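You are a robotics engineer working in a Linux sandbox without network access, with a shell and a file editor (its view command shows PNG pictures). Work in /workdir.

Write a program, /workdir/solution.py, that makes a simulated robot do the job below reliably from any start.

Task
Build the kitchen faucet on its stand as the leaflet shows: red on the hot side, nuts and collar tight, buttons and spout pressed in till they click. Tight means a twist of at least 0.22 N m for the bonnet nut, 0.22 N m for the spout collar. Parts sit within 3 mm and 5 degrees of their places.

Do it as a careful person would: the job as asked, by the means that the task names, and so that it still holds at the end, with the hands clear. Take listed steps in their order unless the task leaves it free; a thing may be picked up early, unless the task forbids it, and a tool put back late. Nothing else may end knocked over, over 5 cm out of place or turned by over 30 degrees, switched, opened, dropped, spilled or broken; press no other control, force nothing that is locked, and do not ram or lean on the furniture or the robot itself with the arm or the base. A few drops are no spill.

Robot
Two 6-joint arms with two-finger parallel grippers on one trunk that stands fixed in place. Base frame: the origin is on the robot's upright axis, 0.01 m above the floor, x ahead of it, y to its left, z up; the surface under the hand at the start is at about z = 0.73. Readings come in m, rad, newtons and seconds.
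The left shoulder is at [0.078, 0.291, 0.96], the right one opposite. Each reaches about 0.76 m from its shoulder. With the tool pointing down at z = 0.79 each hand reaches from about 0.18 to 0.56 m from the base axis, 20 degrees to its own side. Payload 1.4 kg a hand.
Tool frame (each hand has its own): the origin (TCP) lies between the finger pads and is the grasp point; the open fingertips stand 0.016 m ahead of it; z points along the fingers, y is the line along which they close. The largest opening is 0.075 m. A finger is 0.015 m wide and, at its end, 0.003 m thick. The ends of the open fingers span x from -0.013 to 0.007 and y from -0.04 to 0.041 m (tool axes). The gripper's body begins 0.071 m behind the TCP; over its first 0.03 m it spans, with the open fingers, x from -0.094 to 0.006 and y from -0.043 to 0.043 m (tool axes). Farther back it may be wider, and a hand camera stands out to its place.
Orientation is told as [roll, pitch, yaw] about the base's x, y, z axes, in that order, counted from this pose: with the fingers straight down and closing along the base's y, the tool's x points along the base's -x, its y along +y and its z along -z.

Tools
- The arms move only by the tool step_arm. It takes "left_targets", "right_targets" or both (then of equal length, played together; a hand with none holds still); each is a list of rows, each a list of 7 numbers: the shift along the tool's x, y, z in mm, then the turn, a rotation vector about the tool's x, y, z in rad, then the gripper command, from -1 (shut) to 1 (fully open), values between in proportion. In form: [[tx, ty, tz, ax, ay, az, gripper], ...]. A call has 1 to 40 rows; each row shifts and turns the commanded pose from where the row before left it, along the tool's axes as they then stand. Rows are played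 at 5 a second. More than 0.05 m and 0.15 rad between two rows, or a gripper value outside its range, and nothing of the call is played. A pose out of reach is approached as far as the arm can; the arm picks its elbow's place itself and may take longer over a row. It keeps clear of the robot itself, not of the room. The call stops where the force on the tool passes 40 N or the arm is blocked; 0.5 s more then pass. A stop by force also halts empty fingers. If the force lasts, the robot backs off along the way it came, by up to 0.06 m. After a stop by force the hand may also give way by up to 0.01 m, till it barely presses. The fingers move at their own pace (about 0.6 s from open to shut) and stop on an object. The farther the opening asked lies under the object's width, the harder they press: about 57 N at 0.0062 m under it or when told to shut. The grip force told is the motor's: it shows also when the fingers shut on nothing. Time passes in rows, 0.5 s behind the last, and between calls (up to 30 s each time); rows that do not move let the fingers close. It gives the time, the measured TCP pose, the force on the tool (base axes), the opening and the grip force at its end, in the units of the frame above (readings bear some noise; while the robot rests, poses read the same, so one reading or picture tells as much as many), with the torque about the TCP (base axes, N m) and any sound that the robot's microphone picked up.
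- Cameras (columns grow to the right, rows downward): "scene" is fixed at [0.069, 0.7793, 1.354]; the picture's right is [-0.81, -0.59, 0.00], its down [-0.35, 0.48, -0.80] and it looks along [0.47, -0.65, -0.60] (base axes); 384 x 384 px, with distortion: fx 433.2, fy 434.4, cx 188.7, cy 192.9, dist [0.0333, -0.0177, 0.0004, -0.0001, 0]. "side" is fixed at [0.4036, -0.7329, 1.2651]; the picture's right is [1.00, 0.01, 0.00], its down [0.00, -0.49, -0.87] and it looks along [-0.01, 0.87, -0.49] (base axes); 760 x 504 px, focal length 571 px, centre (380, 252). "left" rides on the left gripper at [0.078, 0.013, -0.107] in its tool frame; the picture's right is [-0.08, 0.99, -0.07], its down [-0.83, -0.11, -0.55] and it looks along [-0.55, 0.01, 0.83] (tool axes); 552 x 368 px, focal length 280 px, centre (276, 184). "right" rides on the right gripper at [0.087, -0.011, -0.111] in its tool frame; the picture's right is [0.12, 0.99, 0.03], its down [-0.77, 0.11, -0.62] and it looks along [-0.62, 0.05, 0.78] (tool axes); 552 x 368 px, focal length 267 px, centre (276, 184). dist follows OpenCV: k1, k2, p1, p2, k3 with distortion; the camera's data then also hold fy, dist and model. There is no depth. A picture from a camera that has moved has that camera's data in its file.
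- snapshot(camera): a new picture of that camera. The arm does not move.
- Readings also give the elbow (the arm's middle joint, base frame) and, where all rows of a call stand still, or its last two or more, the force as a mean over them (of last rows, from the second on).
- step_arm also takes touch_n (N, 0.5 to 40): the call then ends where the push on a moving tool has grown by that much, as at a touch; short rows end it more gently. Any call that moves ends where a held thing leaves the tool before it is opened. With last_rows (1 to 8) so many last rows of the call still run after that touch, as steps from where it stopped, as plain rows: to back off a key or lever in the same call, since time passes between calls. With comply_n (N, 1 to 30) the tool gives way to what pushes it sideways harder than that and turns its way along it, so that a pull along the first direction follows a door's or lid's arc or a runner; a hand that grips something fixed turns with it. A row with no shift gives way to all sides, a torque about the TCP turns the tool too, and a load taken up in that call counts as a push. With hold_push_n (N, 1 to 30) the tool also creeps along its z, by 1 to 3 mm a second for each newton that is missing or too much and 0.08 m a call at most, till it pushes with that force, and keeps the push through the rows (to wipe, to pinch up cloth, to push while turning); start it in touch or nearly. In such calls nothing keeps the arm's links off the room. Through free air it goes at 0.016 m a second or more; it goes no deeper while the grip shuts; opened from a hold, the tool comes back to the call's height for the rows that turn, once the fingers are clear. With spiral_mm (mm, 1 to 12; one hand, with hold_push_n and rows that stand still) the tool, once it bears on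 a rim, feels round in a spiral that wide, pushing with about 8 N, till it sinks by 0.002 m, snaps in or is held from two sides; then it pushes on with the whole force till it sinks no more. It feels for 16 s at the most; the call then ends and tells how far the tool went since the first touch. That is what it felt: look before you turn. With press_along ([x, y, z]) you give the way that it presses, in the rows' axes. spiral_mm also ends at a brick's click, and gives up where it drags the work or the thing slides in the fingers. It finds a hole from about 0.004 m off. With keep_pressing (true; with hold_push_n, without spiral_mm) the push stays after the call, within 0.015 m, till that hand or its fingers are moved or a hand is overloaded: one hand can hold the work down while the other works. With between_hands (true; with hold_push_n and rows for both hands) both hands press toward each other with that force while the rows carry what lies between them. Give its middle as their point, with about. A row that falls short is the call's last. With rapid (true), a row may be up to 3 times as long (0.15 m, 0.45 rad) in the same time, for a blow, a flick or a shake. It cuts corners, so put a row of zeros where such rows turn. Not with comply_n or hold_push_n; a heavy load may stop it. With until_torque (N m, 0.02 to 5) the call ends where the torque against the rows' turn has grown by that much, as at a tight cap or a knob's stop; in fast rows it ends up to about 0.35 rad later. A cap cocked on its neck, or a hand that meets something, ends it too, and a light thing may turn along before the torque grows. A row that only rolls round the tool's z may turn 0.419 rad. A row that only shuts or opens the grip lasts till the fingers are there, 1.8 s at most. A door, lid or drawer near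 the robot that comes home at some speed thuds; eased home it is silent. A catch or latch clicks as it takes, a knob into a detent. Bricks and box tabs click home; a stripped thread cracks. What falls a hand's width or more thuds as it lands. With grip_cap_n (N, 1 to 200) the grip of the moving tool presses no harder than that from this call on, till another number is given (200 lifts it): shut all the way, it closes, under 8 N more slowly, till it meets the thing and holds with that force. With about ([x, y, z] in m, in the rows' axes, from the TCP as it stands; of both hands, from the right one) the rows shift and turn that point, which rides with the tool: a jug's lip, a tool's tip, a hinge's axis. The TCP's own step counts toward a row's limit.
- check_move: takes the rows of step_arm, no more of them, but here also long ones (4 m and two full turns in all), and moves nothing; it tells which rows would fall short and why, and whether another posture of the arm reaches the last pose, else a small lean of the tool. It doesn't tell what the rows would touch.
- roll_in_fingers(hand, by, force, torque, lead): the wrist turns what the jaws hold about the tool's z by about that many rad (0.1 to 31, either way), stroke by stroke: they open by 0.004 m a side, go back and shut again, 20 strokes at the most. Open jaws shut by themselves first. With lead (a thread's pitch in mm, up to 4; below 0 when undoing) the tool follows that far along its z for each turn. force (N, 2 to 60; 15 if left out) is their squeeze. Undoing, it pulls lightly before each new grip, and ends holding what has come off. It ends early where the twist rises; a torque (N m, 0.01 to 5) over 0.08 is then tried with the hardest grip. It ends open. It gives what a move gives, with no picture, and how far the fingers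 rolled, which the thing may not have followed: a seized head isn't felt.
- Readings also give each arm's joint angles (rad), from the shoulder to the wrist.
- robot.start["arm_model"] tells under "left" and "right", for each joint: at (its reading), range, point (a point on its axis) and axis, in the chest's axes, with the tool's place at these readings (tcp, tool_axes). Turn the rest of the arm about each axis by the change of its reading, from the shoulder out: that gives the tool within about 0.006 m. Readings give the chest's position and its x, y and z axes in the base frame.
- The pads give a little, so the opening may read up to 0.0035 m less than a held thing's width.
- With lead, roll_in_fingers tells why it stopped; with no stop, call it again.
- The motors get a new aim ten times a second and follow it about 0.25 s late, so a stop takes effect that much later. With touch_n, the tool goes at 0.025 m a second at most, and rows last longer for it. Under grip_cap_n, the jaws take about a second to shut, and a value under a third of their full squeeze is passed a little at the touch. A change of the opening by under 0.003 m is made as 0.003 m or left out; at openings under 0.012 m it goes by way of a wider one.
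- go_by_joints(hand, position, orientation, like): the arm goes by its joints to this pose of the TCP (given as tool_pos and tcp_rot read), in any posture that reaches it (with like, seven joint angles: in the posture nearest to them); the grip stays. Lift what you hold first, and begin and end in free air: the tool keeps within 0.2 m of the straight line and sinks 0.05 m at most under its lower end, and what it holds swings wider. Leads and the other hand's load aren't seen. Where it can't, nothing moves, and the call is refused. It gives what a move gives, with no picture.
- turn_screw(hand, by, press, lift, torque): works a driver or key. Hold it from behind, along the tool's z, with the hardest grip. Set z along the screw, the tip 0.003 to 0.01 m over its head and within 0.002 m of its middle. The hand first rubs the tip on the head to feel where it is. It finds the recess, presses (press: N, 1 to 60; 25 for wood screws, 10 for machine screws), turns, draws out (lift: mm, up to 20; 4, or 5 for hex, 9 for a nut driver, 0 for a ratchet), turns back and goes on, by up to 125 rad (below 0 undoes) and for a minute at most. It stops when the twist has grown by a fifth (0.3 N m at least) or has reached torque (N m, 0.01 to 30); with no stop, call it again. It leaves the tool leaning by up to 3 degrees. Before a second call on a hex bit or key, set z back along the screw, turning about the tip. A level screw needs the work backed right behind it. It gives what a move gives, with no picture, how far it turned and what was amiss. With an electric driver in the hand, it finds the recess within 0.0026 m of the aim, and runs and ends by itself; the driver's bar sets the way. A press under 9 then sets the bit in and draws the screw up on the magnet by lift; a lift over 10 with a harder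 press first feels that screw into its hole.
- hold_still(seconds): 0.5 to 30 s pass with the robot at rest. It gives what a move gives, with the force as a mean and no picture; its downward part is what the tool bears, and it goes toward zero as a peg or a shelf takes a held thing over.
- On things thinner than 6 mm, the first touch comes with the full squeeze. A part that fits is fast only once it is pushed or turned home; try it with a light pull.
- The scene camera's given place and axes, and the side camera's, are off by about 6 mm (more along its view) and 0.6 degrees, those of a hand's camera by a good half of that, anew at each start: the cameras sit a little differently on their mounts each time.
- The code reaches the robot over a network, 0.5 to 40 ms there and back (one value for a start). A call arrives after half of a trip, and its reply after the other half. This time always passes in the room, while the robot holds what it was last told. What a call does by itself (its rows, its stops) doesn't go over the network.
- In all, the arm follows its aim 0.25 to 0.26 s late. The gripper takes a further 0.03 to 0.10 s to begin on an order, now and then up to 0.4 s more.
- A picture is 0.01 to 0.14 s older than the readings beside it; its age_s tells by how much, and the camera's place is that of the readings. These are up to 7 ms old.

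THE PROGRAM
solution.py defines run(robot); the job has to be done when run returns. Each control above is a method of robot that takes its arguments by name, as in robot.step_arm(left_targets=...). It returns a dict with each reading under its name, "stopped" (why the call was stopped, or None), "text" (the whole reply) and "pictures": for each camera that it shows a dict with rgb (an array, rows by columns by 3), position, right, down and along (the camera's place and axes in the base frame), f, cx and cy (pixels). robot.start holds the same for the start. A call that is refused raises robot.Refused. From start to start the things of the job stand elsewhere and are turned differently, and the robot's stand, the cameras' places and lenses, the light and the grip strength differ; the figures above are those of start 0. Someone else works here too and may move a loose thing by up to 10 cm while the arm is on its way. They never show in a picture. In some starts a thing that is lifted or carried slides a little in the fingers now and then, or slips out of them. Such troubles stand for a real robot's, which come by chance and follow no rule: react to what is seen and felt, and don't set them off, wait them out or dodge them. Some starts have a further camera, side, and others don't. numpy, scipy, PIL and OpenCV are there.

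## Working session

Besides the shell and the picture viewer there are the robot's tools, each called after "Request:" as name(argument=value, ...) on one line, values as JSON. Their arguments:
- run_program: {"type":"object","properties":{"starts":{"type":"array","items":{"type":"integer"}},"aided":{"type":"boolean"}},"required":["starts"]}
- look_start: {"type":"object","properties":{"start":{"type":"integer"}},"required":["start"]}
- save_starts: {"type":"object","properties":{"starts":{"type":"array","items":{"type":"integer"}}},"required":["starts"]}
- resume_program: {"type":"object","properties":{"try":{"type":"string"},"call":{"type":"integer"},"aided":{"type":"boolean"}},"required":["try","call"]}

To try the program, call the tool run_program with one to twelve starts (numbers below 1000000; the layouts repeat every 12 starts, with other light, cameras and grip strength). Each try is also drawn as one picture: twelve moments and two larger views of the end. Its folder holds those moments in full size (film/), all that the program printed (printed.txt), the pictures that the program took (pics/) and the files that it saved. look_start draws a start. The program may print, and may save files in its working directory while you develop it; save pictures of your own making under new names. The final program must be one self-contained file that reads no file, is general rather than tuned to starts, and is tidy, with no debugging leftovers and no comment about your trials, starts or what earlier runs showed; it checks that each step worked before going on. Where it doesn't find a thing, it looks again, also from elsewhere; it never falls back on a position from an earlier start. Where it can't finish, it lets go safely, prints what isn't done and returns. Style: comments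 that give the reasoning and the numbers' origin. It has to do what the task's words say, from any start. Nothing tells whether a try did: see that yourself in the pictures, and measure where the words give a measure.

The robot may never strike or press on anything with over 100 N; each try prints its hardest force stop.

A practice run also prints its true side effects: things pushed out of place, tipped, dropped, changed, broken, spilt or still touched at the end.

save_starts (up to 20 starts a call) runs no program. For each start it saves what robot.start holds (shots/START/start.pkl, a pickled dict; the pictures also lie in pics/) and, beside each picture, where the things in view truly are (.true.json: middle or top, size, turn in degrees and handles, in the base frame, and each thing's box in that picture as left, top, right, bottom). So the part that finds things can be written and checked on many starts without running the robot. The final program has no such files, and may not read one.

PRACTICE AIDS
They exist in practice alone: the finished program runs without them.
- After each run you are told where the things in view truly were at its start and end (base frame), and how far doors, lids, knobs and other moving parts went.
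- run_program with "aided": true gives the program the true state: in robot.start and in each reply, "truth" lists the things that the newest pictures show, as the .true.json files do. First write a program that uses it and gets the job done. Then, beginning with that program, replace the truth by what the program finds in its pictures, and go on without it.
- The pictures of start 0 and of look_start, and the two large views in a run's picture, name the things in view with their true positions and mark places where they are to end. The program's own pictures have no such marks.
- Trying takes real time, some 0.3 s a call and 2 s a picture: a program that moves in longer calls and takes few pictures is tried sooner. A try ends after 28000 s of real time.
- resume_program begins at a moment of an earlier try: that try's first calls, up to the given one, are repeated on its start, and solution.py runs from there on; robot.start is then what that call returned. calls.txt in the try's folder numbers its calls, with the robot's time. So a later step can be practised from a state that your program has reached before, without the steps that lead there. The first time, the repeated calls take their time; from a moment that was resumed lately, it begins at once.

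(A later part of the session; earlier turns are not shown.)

View /workdir/v/a.png

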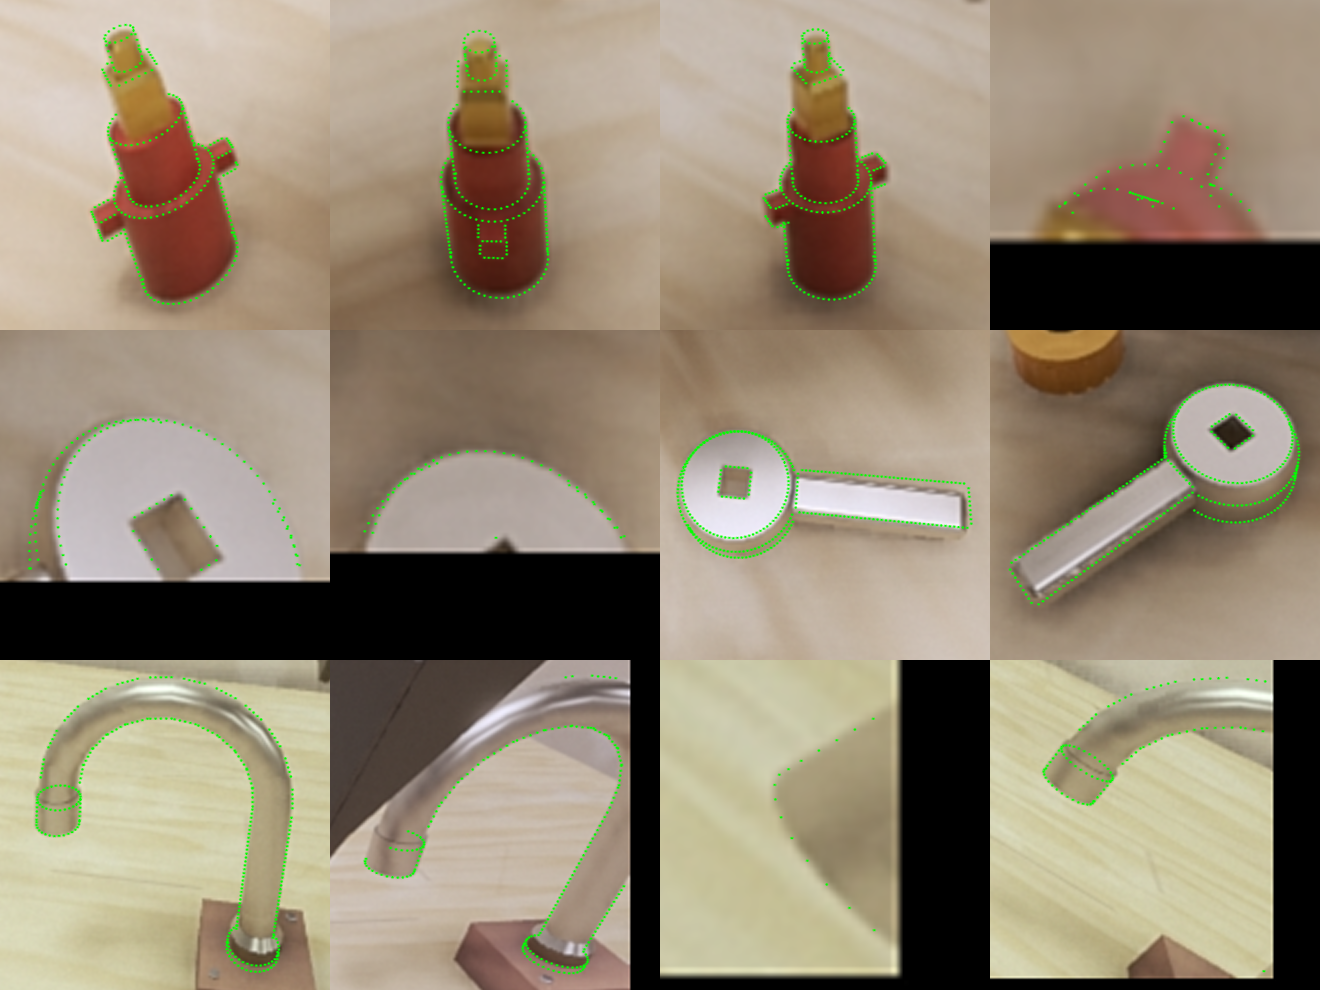

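```bash
cd /workdir && ls -la . src dev tools runs && wc -l src/*.py
```

```text
.:
total 128
drwxr-xr-x 11 agent agent  4096 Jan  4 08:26 .
drwxr-xr-x 22 root  root   4096 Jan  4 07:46 ..
drwxr-xr-x  2 agent agent  4096 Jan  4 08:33 __pycache__
drwxr-xr-x  2 agent agent  4096 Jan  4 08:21 dev
-rw-r--r--  1 agent agent  3522 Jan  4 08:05 lib0.py
drwxr-xr-x  2 agent agent  4096 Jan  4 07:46 pics
-rwxr-xr-x  1 agent agent    91 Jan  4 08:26 py
drwxr-xr-x 13 agent agent  4096 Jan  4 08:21 runs
drwxr-xr-x 34 agent agent  4096 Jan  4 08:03 shots
-rw-r--r--  1 agent agent 32920 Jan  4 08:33 sol.py
-rw-r--r--  1 agent agent 32920 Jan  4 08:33 solution.py
drwxr-xr-x  2 agent agent  4096 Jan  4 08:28 src
drwxr-xr-x  3 agent agent  4096 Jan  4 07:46 start0
drwxr-xr-x  2 agent agent  4096 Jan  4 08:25 tools
drwxr-xr-x  2 agent agent  4096 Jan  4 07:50 v

dev:
total 16
drwxr-xr-x  2 agent agent 4096 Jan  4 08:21 .
drwxr-xr-x 11 agent agent 4096 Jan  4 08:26 ..
-rw-r--r--  1 agent agent 2834 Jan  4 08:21 m1.py
-rw-r--r--  1 agent agent 1274 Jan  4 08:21 rec.py

runs:
total 52
drwxr-xr-x 13 agent agent 4096 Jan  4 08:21 .
drwxr-xr-x 11 agent agent 4096 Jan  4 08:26 ..
drwxr-xr-x  4 agent agent 4096 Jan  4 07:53 002_start0
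drwxr-xr-x  4 agent agent 4096 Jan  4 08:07 004_start0
drwxr-xr-x  4 agent agent 4096 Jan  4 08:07 004_start1
drwxr-xr-x  4 agent agent 4096 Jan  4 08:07 004_start2
drwxr-xr-x  4 agent agent 4096 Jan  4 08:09 005_start0
drwxr-xr-x  4 agent agent 4096 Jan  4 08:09 005_start1
drwxr-xr-x  4 agent agent 4096 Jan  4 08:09 005_start2
drwxr-xr-x  4 agent agent 4096 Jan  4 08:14 006_start0
drwxr-xr-x  4 agent agent 4096 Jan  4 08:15 006_start1
drwxr-xr-x  4 agent agent 4096 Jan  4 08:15 006_start4
drwxr-xr-x  4 agent agent 4096 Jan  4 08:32 007_start0

src:
total 56
drwxr-xr-x  2 agent agent 4096 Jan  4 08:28 .
drwxr-xr-x 11 agent agent 4096 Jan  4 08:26 ..
-rw-r--r--  1 agent agent  457 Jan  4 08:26 00_head.py
-rw-r--r--  1 agent agent 4183 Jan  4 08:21 10_kin.py
-rw-r--r--  1 agent agent 7149 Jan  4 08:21 20_arm.py
-rw-r--r--  1 agent agent 4566 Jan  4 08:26 30_shapes.py
-rw-r--r--  1 agent agent 2352 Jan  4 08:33 35_parts.py
-rw-r--r--  1 agent agent 7862 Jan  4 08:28 40_view.py
-rw-r--r--  1 agent agent 6351 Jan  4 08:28 50_fit.py

tools:
total 32
drwxr-xr-x  2 agent agent 4096 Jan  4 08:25 .
drwxr-xr-x 11 agent agent 4096 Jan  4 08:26 ..
-rw-r--r--  1 agent agent  163 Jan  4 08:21 build.sh
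-rw-r--r--  1 agent agent 3876 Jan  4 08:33 dv.py
-rw-r--r--  1 agent agent  658 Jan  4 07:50 mont.py
-rw-r--r--  1 agent agent 4753 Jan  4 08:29 sfm.py
-rw-r--r--  1 agent agent  904 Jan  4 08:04 starts.py
   19 src/00_head.py
  123 src/10_kin.py
  154 src/20_arm.py
  103 src/30_shapes.py
   40 src/35_parts.py
  156 src/40_view.py
  132 src/50_fit.py
  727 total
```

```bash
cd /workdir && cat src/00_head.py src/10_kin.py src/20_arm.py
```

```text
"""Builds the kitchen faucet on its stand."""
from functools import cached_property
from itertools import combinations, product

import cv2
import numpy as np
from scipy import ndimage, sparse
from scipy.spatial import ConvexHull
from scipy.spatial.distance import cdist
from scipy.spatial.transform import Rotation

MM = 0.001
UP = np.array([0.0, 0.0, 1.0])


class Trouble(Exception):
    """A step did not work; the text says what was seen or felt."""


# ---------------------------------------------------------------------------------------------
# Poses (4 x 4 matrices, singly or stacked) and the arm's kinematics
# ---------------------------------------------------------------------------------------------

def pose(shift=(0, 0, 0), turn=(0, 0, 0)):
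    T = np.eye(4)
    T[:3, :3] = cv2.Rodrigues(np.array(turn, float))[0]
    T[:3, 3] = shift
    return T


def spin(axis, angle):
    """Turns about the x (0), y (1) or z (2) axis, one for each angle."""
    angle = np.asarray(angle, float)
    T = np.zeros(angle.shape + (4, 4))
    a, b = (axis + 1) % 3, (axis + 2) % 3
    T[..., axis, axis] = T[..., 3, 3] = 1
    T[..., a, a] = T[..., b, b] = np.cos(angle)
    T[..., b, a] = np.sin(angle)
    T[..., a, b] = -np.sin(angle)
    return T


def inv(T):
    return np.linalg.inv(T)


def apply(T, points):
    return np.asarray(points) @ T[:3, :3].T + T[:3, 3]


def norm(v):
    return np.linalg.norm(v, axis=-1)


def unit(v):
    return v / np.maximum(norm(v), 1e-12)[..., None]


def wrap(angle, period=2 * np.pi):
    return (angle + period / 2) % period - period / 2


def rotvec(R):
    return Rotation.from_matrix(R).as_rotvec()


def yaw_of(T):
    return np.arctan2(T[1, 0] - T[0, 1], T[0, 0] + T[1, 1])


def lean_of(T):
    return np.arccos(np.clip(T[2, 2], -1, 1))


def gap(A, B):
    """Shift and turn, in the outer frame's axes, that bring pose A to pose B."""
    return np.r_[B[:3, 3] - A[:3, 3], rotvec(B[:3, :3] @ A[:3, :3].T)]


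def moved(T, step):
    """The inverse of gap: pose T shifted, and turned about its own origin."""
    out = pose(T[:3, 3] + step[:3], step[3:] if len(step) > 3 else (0, 0, 0))
    out[:3, :3] = out[:3, :3] @ T[:3, :3]
    return out


# The chain below is robot.start["arm_model"] brought to the posture with the upper arm upright,
# the forearm ahead and the fingers down. Angles are counted from there, alike for both arms.
FINGERS_DOWN = np.diag([-1.0, 1.0, -1.0, 1.0])
JOINT_AXES = (2, 1, 1, 1, 0, 2)
LINKS = np.array([[20, 0, 0], [0, 0, 264], [245, 0, 60], [0, 0, -74], [0, 0, 0],
                  [-44, 0, -166.3]]) * MM
JOINTS = [0, 1, 3, 4, 5, 6]  # the third of the seven readings is a blank
JOINT_ZERO = np.array([0, 0, 1, 1, 1, 0]) * np.pi / 2
JOINT_SIGN = {"left": np.array([-1, 1, 1, 1, 1, 1]), "right": np.array([1, 1, 1, 1, -1, -1])}


def chain(base, q):
    """The frames of the six joints, then that of the tool."""
    T, frames = pose(base), []
    for i in range(6):
        T = T @ spin(JOINT_AXES[i], q[..., i])
        frames.append(T)
        T = T @ pose(LINKS[i])
    return frames + [T @ FINGERS_DOWN]


def forward(base, q):
    return chain(base, q)[-1]


def jacobian(base, q, point=None):
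    """Shift of a point on the hand (the TCP if left out) and turn, per turn of each joint."""
    frames = chain(base, q)
    point = frames[-1][:3, 3] if point is None else point
    axes = np.array([F[:3, a] for F, a in zip(frames, JOINT_AXES)])
    levers = point - np.array([F[:3, 3] for F in frames[:6]])
    return np.vstack([np.cross(axes, levers).T, axes.T])


def inverse(base, T):
    """Joint angles (elbow up) for tool poses; NaN where the arm is too short.

    The last two axes meet in a point that lies in the arm's upright plane, which gives a
    closed form."""
    M = (T @ FINGERS_DOWN)[..., :3, :3]
    wrist = T[..., :3, 3] - M @ LINKS[5] - base
    q1 = np.arctan2(wrist[..., 1], wrist[..., 0])
    N = spin(2, -q1)[..., :3, :3] @ M
    pitch = np.arctan2(N[..., 0, 2], N[..., 2, 2])
    q5 = -np.arcsin(np.clip(N[..., 1, 2], -1, 1))
    q6 = np.arctan2(N[..., 1, 0], N[..., 1, 1])
    out = np.hypot(wrist[..., 0], wrist[..., 1]) - LINKS[0, 0] - LINKS[3, 2] * np.sin(pitch)
    up = wrist[..., 2] - LINKS[3, 2] * np.cos(pitch)
    upper, fore = norm(LINKS[1]), norm(LINKS[2])
    with np.errstate(invalid="ignore"):
        bend = np.arccos((out ** 2 + up ** 2 - upper ** 2 - fore ** 2) / (2 * upper * fore))
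    q2 = np.arctan2(out, up) - np.arctan2(fore * np.sin(bend), upper + fore * np.cos(bend))
    q3 = bend - np.arctan2(LINKS[2, 0], LINKS[2, 2])
    return np.stack([q1, q2, q3, pitch - q2 - q3, q5, q6], axis=-1)


# ---------------------------------------------------------------------------------------------
# One soft arm
# ---------------------------------------------------------------------------------------------

# Measured on this kind of arm, joint by joint from the shoulder out.
FRICTION = np.array([7, 20, 16, 13, 13, 13]) * 1e-3  # rad by which a joint trails its aim
DROOP = np.array([0, 3, 5, -1, 0, 0]) * 1e-3         # rad by which it rests past its aim
STIFFNESS = np.array([80, 80, 80, 10, 10, 10.0])     # N m per rad between aim and motor
WINDUP = np.array([0.06, 0.06, 0.06, 0.12, 0.16, 0.16])  # gear twist per rad of that lag
BACKLASH = np.array([2.3, 0, 0, 0, 0, 0]) * 1e-3     # play that gravity does not take up
WRIST_SAG = 0.010     # rad by which the wrist gives when the hand is held out level
SHOULDER_SAG = 0.012  # rad per metre that the wrist stands out from the shoulder
OPENING = 0.075


def sag(q):
    pitch = q[1] + q[2] + q[3]
    out = LINKS[1, 2] * np.sin(q[1]) + LINKS[2, 0] * np.cos(q[1] + q[2])
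    return np.array([0, SHOULDER_SAG * out, 0, -WRIST_SAG * np.sin(pitch),
                     -0.7 * WRIST_SAG * np.sin(q[4]) * np.cos(pitch), 0])


class Arm:
    """Keeps the motors' aim, the readings and the calibration of one arm.

    The aim is worked out joint by joint, so that friction can be allowed for and a push is
    a pure force; step_arm gets the tool poses that belong to those joint angles."""

    def __init__(self, robot, side):
        self.robot, self.side = robot, side
        model = robot.start["arm_model"][side]
        self.base = np.array(robot.start["chest position"]) + [*model["point"][0][:2], 0]
        ends = (np.array(model["range"])[JOINTS].T - JOINT_ZERO) * JOINT_SIGN[side]
        self.low, self.high = ends.min(axis=0), ends.max(axis=0)
        self.offset = np.zeros(6)   # true angle minus reading, from the calibration
        self.mount = None           # the camera's pose in the tool frame
        self.kick = np.array([1.6 * FRICTION, 1.6 * FRICTION])  # least pulse that moves: -, +
        self.grip = 1.0
        self.sounds = []
        self.read(robot.start)
        self.aim = self.motors.copy()

    def read(self, reply):
        """Takes in a reply's readings."""
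        self.reply = reply
        side = self.side
        self.motors = (np.array(reply[side + "_joint angles"])[JOINTS] - JOINT_ZERO) \
            * JOINT_SIGN[side]
        self.told = pose(reply[side + "_tool_pos"],
                         Rotation.from_euler("xyz", reply[side + "_tcp_rot"]).as_rotvec()) \
            @ FINGERS_DOWN
        self.width = reply[side + "_width"]
        self.force = np.array(reply[side + "_wrist_force"])

    @property
    def q(self):
        """Best estimate of the true joint angles."""
        lag = self.aim - self.motors
        return (self.motors + self.offset + sag(self.motors) - WINDUP * lag
                - BACKLASH * np.clip(lag / (0.7 * FRICTION), -1, 1))

    @property
    def tool(self):
        return forward(self.base, self.q)

    def motors_for(self, q):
        return q - self.offset - sag(q)

    def slack(self, q):
        """How far (rad) true joint angles stay from the joints' ends and a straight elbow."""
        m = q - self.offset
        straight = q[..., 2] + np.arctan2(LINKS[2, 0], LINKS[2, 2]) - 0.25
        least = np.minimum(np.minimum(m - self.low, self.high - m).min(axis=-1), straight)
        return np.nan_to_num(least, nan=-1.0)

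    def play(self, aims, grips=None, **options):
        """Sends motor aims, one a row."""
        grips = [self.grip] * len(aims) if grips is None else grips
        for first in range(0, len(aims), 40):
            rows, before = [], forward(self.base, self.aim)
            for aim, grip in zip(aims[first:first + 40], grips[first:first + 40]):
                self.aim, self.grip = np.clip(aim, self.low + 0.004, self.high - 0.004), grip
                after = forward(self.base, self.aim)
                step = inv(before) @ after
                rows.append([*map(float, step[:3, 3] / MM), *map(float, rotvec(step[:3, :3])),
                             float(grip)])
                before = after
            self.read(self.robot.step_arm(**{self.side + "_targets": rows}, **options))

    def follow(self, path, relax=True):
        """Runs through true joint angles, each joint's aim leading by its friction."""
        path = np.array([self.motors_for(q) for q in path])
        steps = np.diff(path, axis=0, prepend=[self.motors])
        lead, aims = np.zeros(6), []
        for m, step in zip(path, steps):
            lead = np.clip(lead + step / 0.002, -1, 1)
            aims.append(m - DROOP + FRICTION * lead)
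        if relax:
            aims += [aims[-1], path[-1] - DROOP]
        self.play(self.spaced(aims))

    def spaced(self, aims):
        """Adds rows where a step would pass step_arm's 0.05 m and 0.15 rad."""
        out = [self.aim]
        for aim in aims:
            count = 1
            while True:
                part = np.linspace(out[-1], aim, count + 1)
                T = forward(self.base, part)
                step = inv(T[:-1]) @ T[1:]
                if norm(step[:, :3, 3]).max() < 0.048 and \
                        norm(rotvec(step[:, :3, :3])).max() < 0.145:
                    break
                count += 1
            out += list(part[1:])
        return out[1:]

    def line(self, goal, step=0.02):
        """True joint angles along the straight way from here to a tool pose."""
        here = self.tool
        way = gap(here, goal)
        count = int(max(norm(way[:3]) / step, norm(way[3:]) / (4 * step))) + 1
        return inverse(self.base, np.array([moved(here, way * k / count)
                                            for k in range(1, count + 1)]))

    def nudge(self, change):
        """Moves joints by a few mrad. A steady aim would stick and then jump; a pulse of
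        one row moves a joint by about 0.43 of what it has beyond the breakaway."""
        before, way = self.motors.copy(), (change > 0).astype(int)
        size = np.abs(change)
        used = size > 0
        pulse = self.kick[way, range(6)] + size + np.minimum(1.3 * size, 0.008 + 0.2 * size)
        rest = before - DROOP
        self.play(self.spaced([rest + np.sign(change) * pulse, rest + change]))
        short = size - (self.motors - before) * np.sign(change)
        self.kick[way, range(6)] += used * np.clip(0.7 * short, -0.003, 0.003)

    def settle(self, goal, within=1.5 * MM, tries=5):
        """Corrects by the readings until the tool is at a pose."""
        for _ in range(tries):
            miss = gap(self.tool, goal)
            if norm(miss[:3]) < within and norm(miss[3:]) < 0.02:
                return
            change = inverse(self.base, goal) - self.q
            self.nudge(np.where(np.abs(change) > 0.0015, change, 0))

    def set_grip(self, width, **options):
        self.play([self.aim], [np.clip(2 * width / OPENING - 1, -1, 1)], **options)

    def look(self):
        picture = self.robot.snapshot(camera=self.side)["pictures"][self.side]
        return View(picture, self)
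```

```bash
cd /workdir && cat src/30_shapes.py src/35_parts.py
```

```text
# ---------------------------------------------------------------------------------------------
# Shapes: convex solids (for sight lines and clearance) and edges (for fitting to pictures)
# ---------------------------------------------------------------------------------------------

class Solid:
    """The convex hull of some points, kept as planes."""

    def __init__(self, points):
        self.points = np.array(points, float)
        planes = ConvexHull(self.points).equations
        planes = planes[np.unique(planes.round(5), axis=0, return_index=True)[1]]
        self.normals, self.offsets = planes[:, :3].T, planes[:, 3]
        self.middle = self.points.mean(axis=0)
        self.radius = norm(self.points - self.middle).max()

    def distance(self, points):
        """Never more than the true distance; below zero inside."""
        return (points @ self.normals + self.offsets).max(axis=-1)

    def hides(self, points, eye, swell):
        """Which sight lines from the points to the eye cross the solid, grown by swell."""
        at_point = points @ self.normals + (self.offsets - swell)
        at_eye = eye @ self.normals + (self.offsets - swell)
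        with np.errstate(divide="ignore", invalid="ignore"):
            crossing = at_point / (at_point - at_eye)
        enters = np.where(at_point > at_eye, crossing, 0).max(axis=1)
        leaves = np.where(at_point < at_eye, crossing, 1).min(axis=1)
        return np.maximum(enters, 0) < np.minimum(leaves, 1)


class Shape:
    """A thing's build, given in mm in its own frame (z up from its underside).

    An edge sample is a point, the edge's direction there and a signed radius: with a radius
    it stands for the outline of a round side, which depends on where one looks from."""

    def __init__(self):
        self.solids, self.edges = [], np.zeros((0, 7))
        self.groups = []

    def add_edges(self, points, directions, radius=0.0):
        rows = np.zeros((len(points), 7))
        rows[:, :3], rows[:, 3:6], rows[:, 6] = points * MM, directions, radius * MM
        self.edges = np.vstack([self.edges, rows])
        self.groups.append(len(rows))
        return self

    def circle(self, r, z, x=0.0, y=0.0, arc=(0, 2 * np.pi)):
        count = int(r * (arc[1] - arc[0]) / 1.2) + 1
        a = arc[0] + (np.arange(count) + 0.5) / count * (arc[1] - arc[0])
        c, s = np.cos(a), np.sin(a)
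        return self.add_edges(np.c_[x + r * c, y + r * s, z + 0 * a], np.c_[-s, c, 0 * a])

    def line(self, a, b, radius=0.0, spacing=1.2):
        a, b = np.array(a, float), np.array(b, float)
        count = int(norm(b - a) / spacing)
        points = np.linspace(a, b, count + 1)[1:-1]
        for r in {radius, -radius}:
            self.add_edges(points, unit(b - a), r)
        return self

    def rectangle(self, x0, x1, y0, y1, z, spacing=1.2):
        corners = [(x0, y0, z), (x1, y0, z), (x1, y1, z), (x0, y1, z)]
        for i in range(4):
            self.line(corners[i - 1], corners[i], spacing=spacing)
        return self

    def box(self, x0, x1, y0, y1, z0, z1):
        self.solids.append(Solid([np.array([x, y, z]) * MM for x in (x0, x1)
                                  for y in (y0, y1) for z in (z0, z1)]))
        return self

    def turned(self, profile, x=0.0, y=0.0):
        """A solid of revolution from (radius, height) pairs."""
        a = np.arange(20) * np.pi / 10
        self.solids.append(Solid(np.vstack(
            [np.c_[x + r * np.cos(a), y + r * np.sin(a), z + 0 * a] for r, z in profile]) * MM))
        return self

    def drum(self, r, z0, z1, x=0.0, y=0.0):
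        """An upright cylinder with its outline and its top and bottom edges."""
        self.turned([(r, z0), (r, z1)], x, y).line((x, y, z0), (x, y, z1), r)
        return self.circle(r, z1, x, y).circle(r, z0, x, y)


def hand_solids(width):
    """The fingers, then the gripper's body, in the tool frame."""
    half = width / 2 / MM
    solids = []
    for side in (-1, 1):
        for piece in FINGER_PIECES:
            solids.append([(x, side * (half + y), z) for x, thick, z in piece for y in (0, thick)])
    solids.append([(x, side * max(43, half + 20), z) for x in (-94, -30) for side in (-1, 1)
                   for z in (-52, -80)])
    solids.append([(x, y, z) for x in (-94, 6) for y in (-43, 43) for z in (-66, -101)])
    return [np.array(points) * MM for points in solids]


FINGER_PIECES = [
    [(0, 3, 16), (-6, 3, 16), (10, 12, -15), (-24, 12, -15)],
    [(10, 12, -15), (-24, 12, -15), (10, 25, -58), (-60, 25, -45), (-94, 25, -58)],
]

PITCH = 101.6  # mm between the valve bodies


def make_shapes():
    """The kit at its largest size, measured in hand-camera pictures from all sides."""
    stand = Shape().box(-60, 50, -152, 152, 0, 41).rectangle(-60, 50, -152, 152, 41, 3)
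    plate = Shape().box(-29, 29, -130.6, 130.6, 0, 12)
    for y in (-PITCH, 0, PITCH):
        stand.drum(14.5, 41, 70.5, y=y).circle(10.5 if y else 9, 70.5, y=y)
        plate.circle(15.3, 12, y=y)
    for s in (-1, 1):
        plate.line((29 * s, -120 * s, 12), (29 * s, 120 * s, 12), spacing=3)
        plate.line((19 * s, 130.6 * s, 12), (-19 * s, 130.6 * s, 12))
    cartridge = Shape().drum(10, 0, 24).drum(7.2, 24, 40).drum(2.7, 54, 61)
    cartridge.box(-4.4, 4.4, -4.4, 4.4, 40, 53).box(-14.3, 14.3, -2.5, 2.5, 19, 24)
    cartridge.rectangle(-4.4, 4.4, -4.4, 4.4, 53)
    for s in (-1, 1):
        for z in (19, 24):
            cartridge.line((14.3 * s, -2.5 * s, z), (14.3 * s, 2.5 * s, z), spacing=0.8)
            cartridge.line((10 * s, -2.5 * s, z), (14.3 * s, -2.5 * s, z), spacing=0.8)
            cartridge.line((14.3 * s, 2.5 * s, z), (10 * s, 2.5 * s, z), spacing=0.8)
    nut = Shape().drum(19, 0, 18).circle(7.7, 18)
    collar = Shape().drum(21, 0, 19).turned([(21, 19), (17.5, 26)]).circle(17.5, 26).circle(10.3, 26)
    bell = Shape().turned([(25.4, 0), (24, 29), (20.4, 33)]).circle(20.4, 33).circle(8.2, 33).circle(24, 29).circle(25.4, 0)
    bell.line((0, 0, 0), (0, 0, 14), 25).line((0, 0, 14), (0, 0, 28), 24.4)
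    lever = Shape().drum(19, 0, 9).turned([(19, 9), (16.5, 16)]).circle(16.5, 16)
    lever.rectangle(-4.7, 4.7, -4.7, 4.7, 16).box(15, 70, -6.5, 6.5, 3, 13).rectangle(19, 70, -6.5, 6.5, 13)
    button = Shape().drum(11, 0, 9).circle(10, 11).turned([(11, 9), (10, 11)])
    spout = Shape().drum(14, 25, 29).line((0, 0, 35), (0, 0, 113), 10).turned([(10, 0), (10, 113)]).drum(11, 90, 105, x=-110)
    a = np.linspace(0, np.pi, 13)
    arc = np.c_[55 * np.cos(a) - 55, 0 * a, 113 + 55 * np.sin(a)]
    for p, q in zip(arc, arc[1:]):
        spout.line(p, q, 10)
    block = Shape().box(-25, 25, -25, 25, 0, 25).rectangle(-25, 25, -25, 25, 25).rectangle(-25, 25, -25, 25, 0)
    return dict(stand=stand, plate=plate, cartridge=cartridge, nut=nut, collar=collar, bell=bell,
                lever=lever, button=button, spout=spout, block=block)


SHAPES = make_shapes()
```

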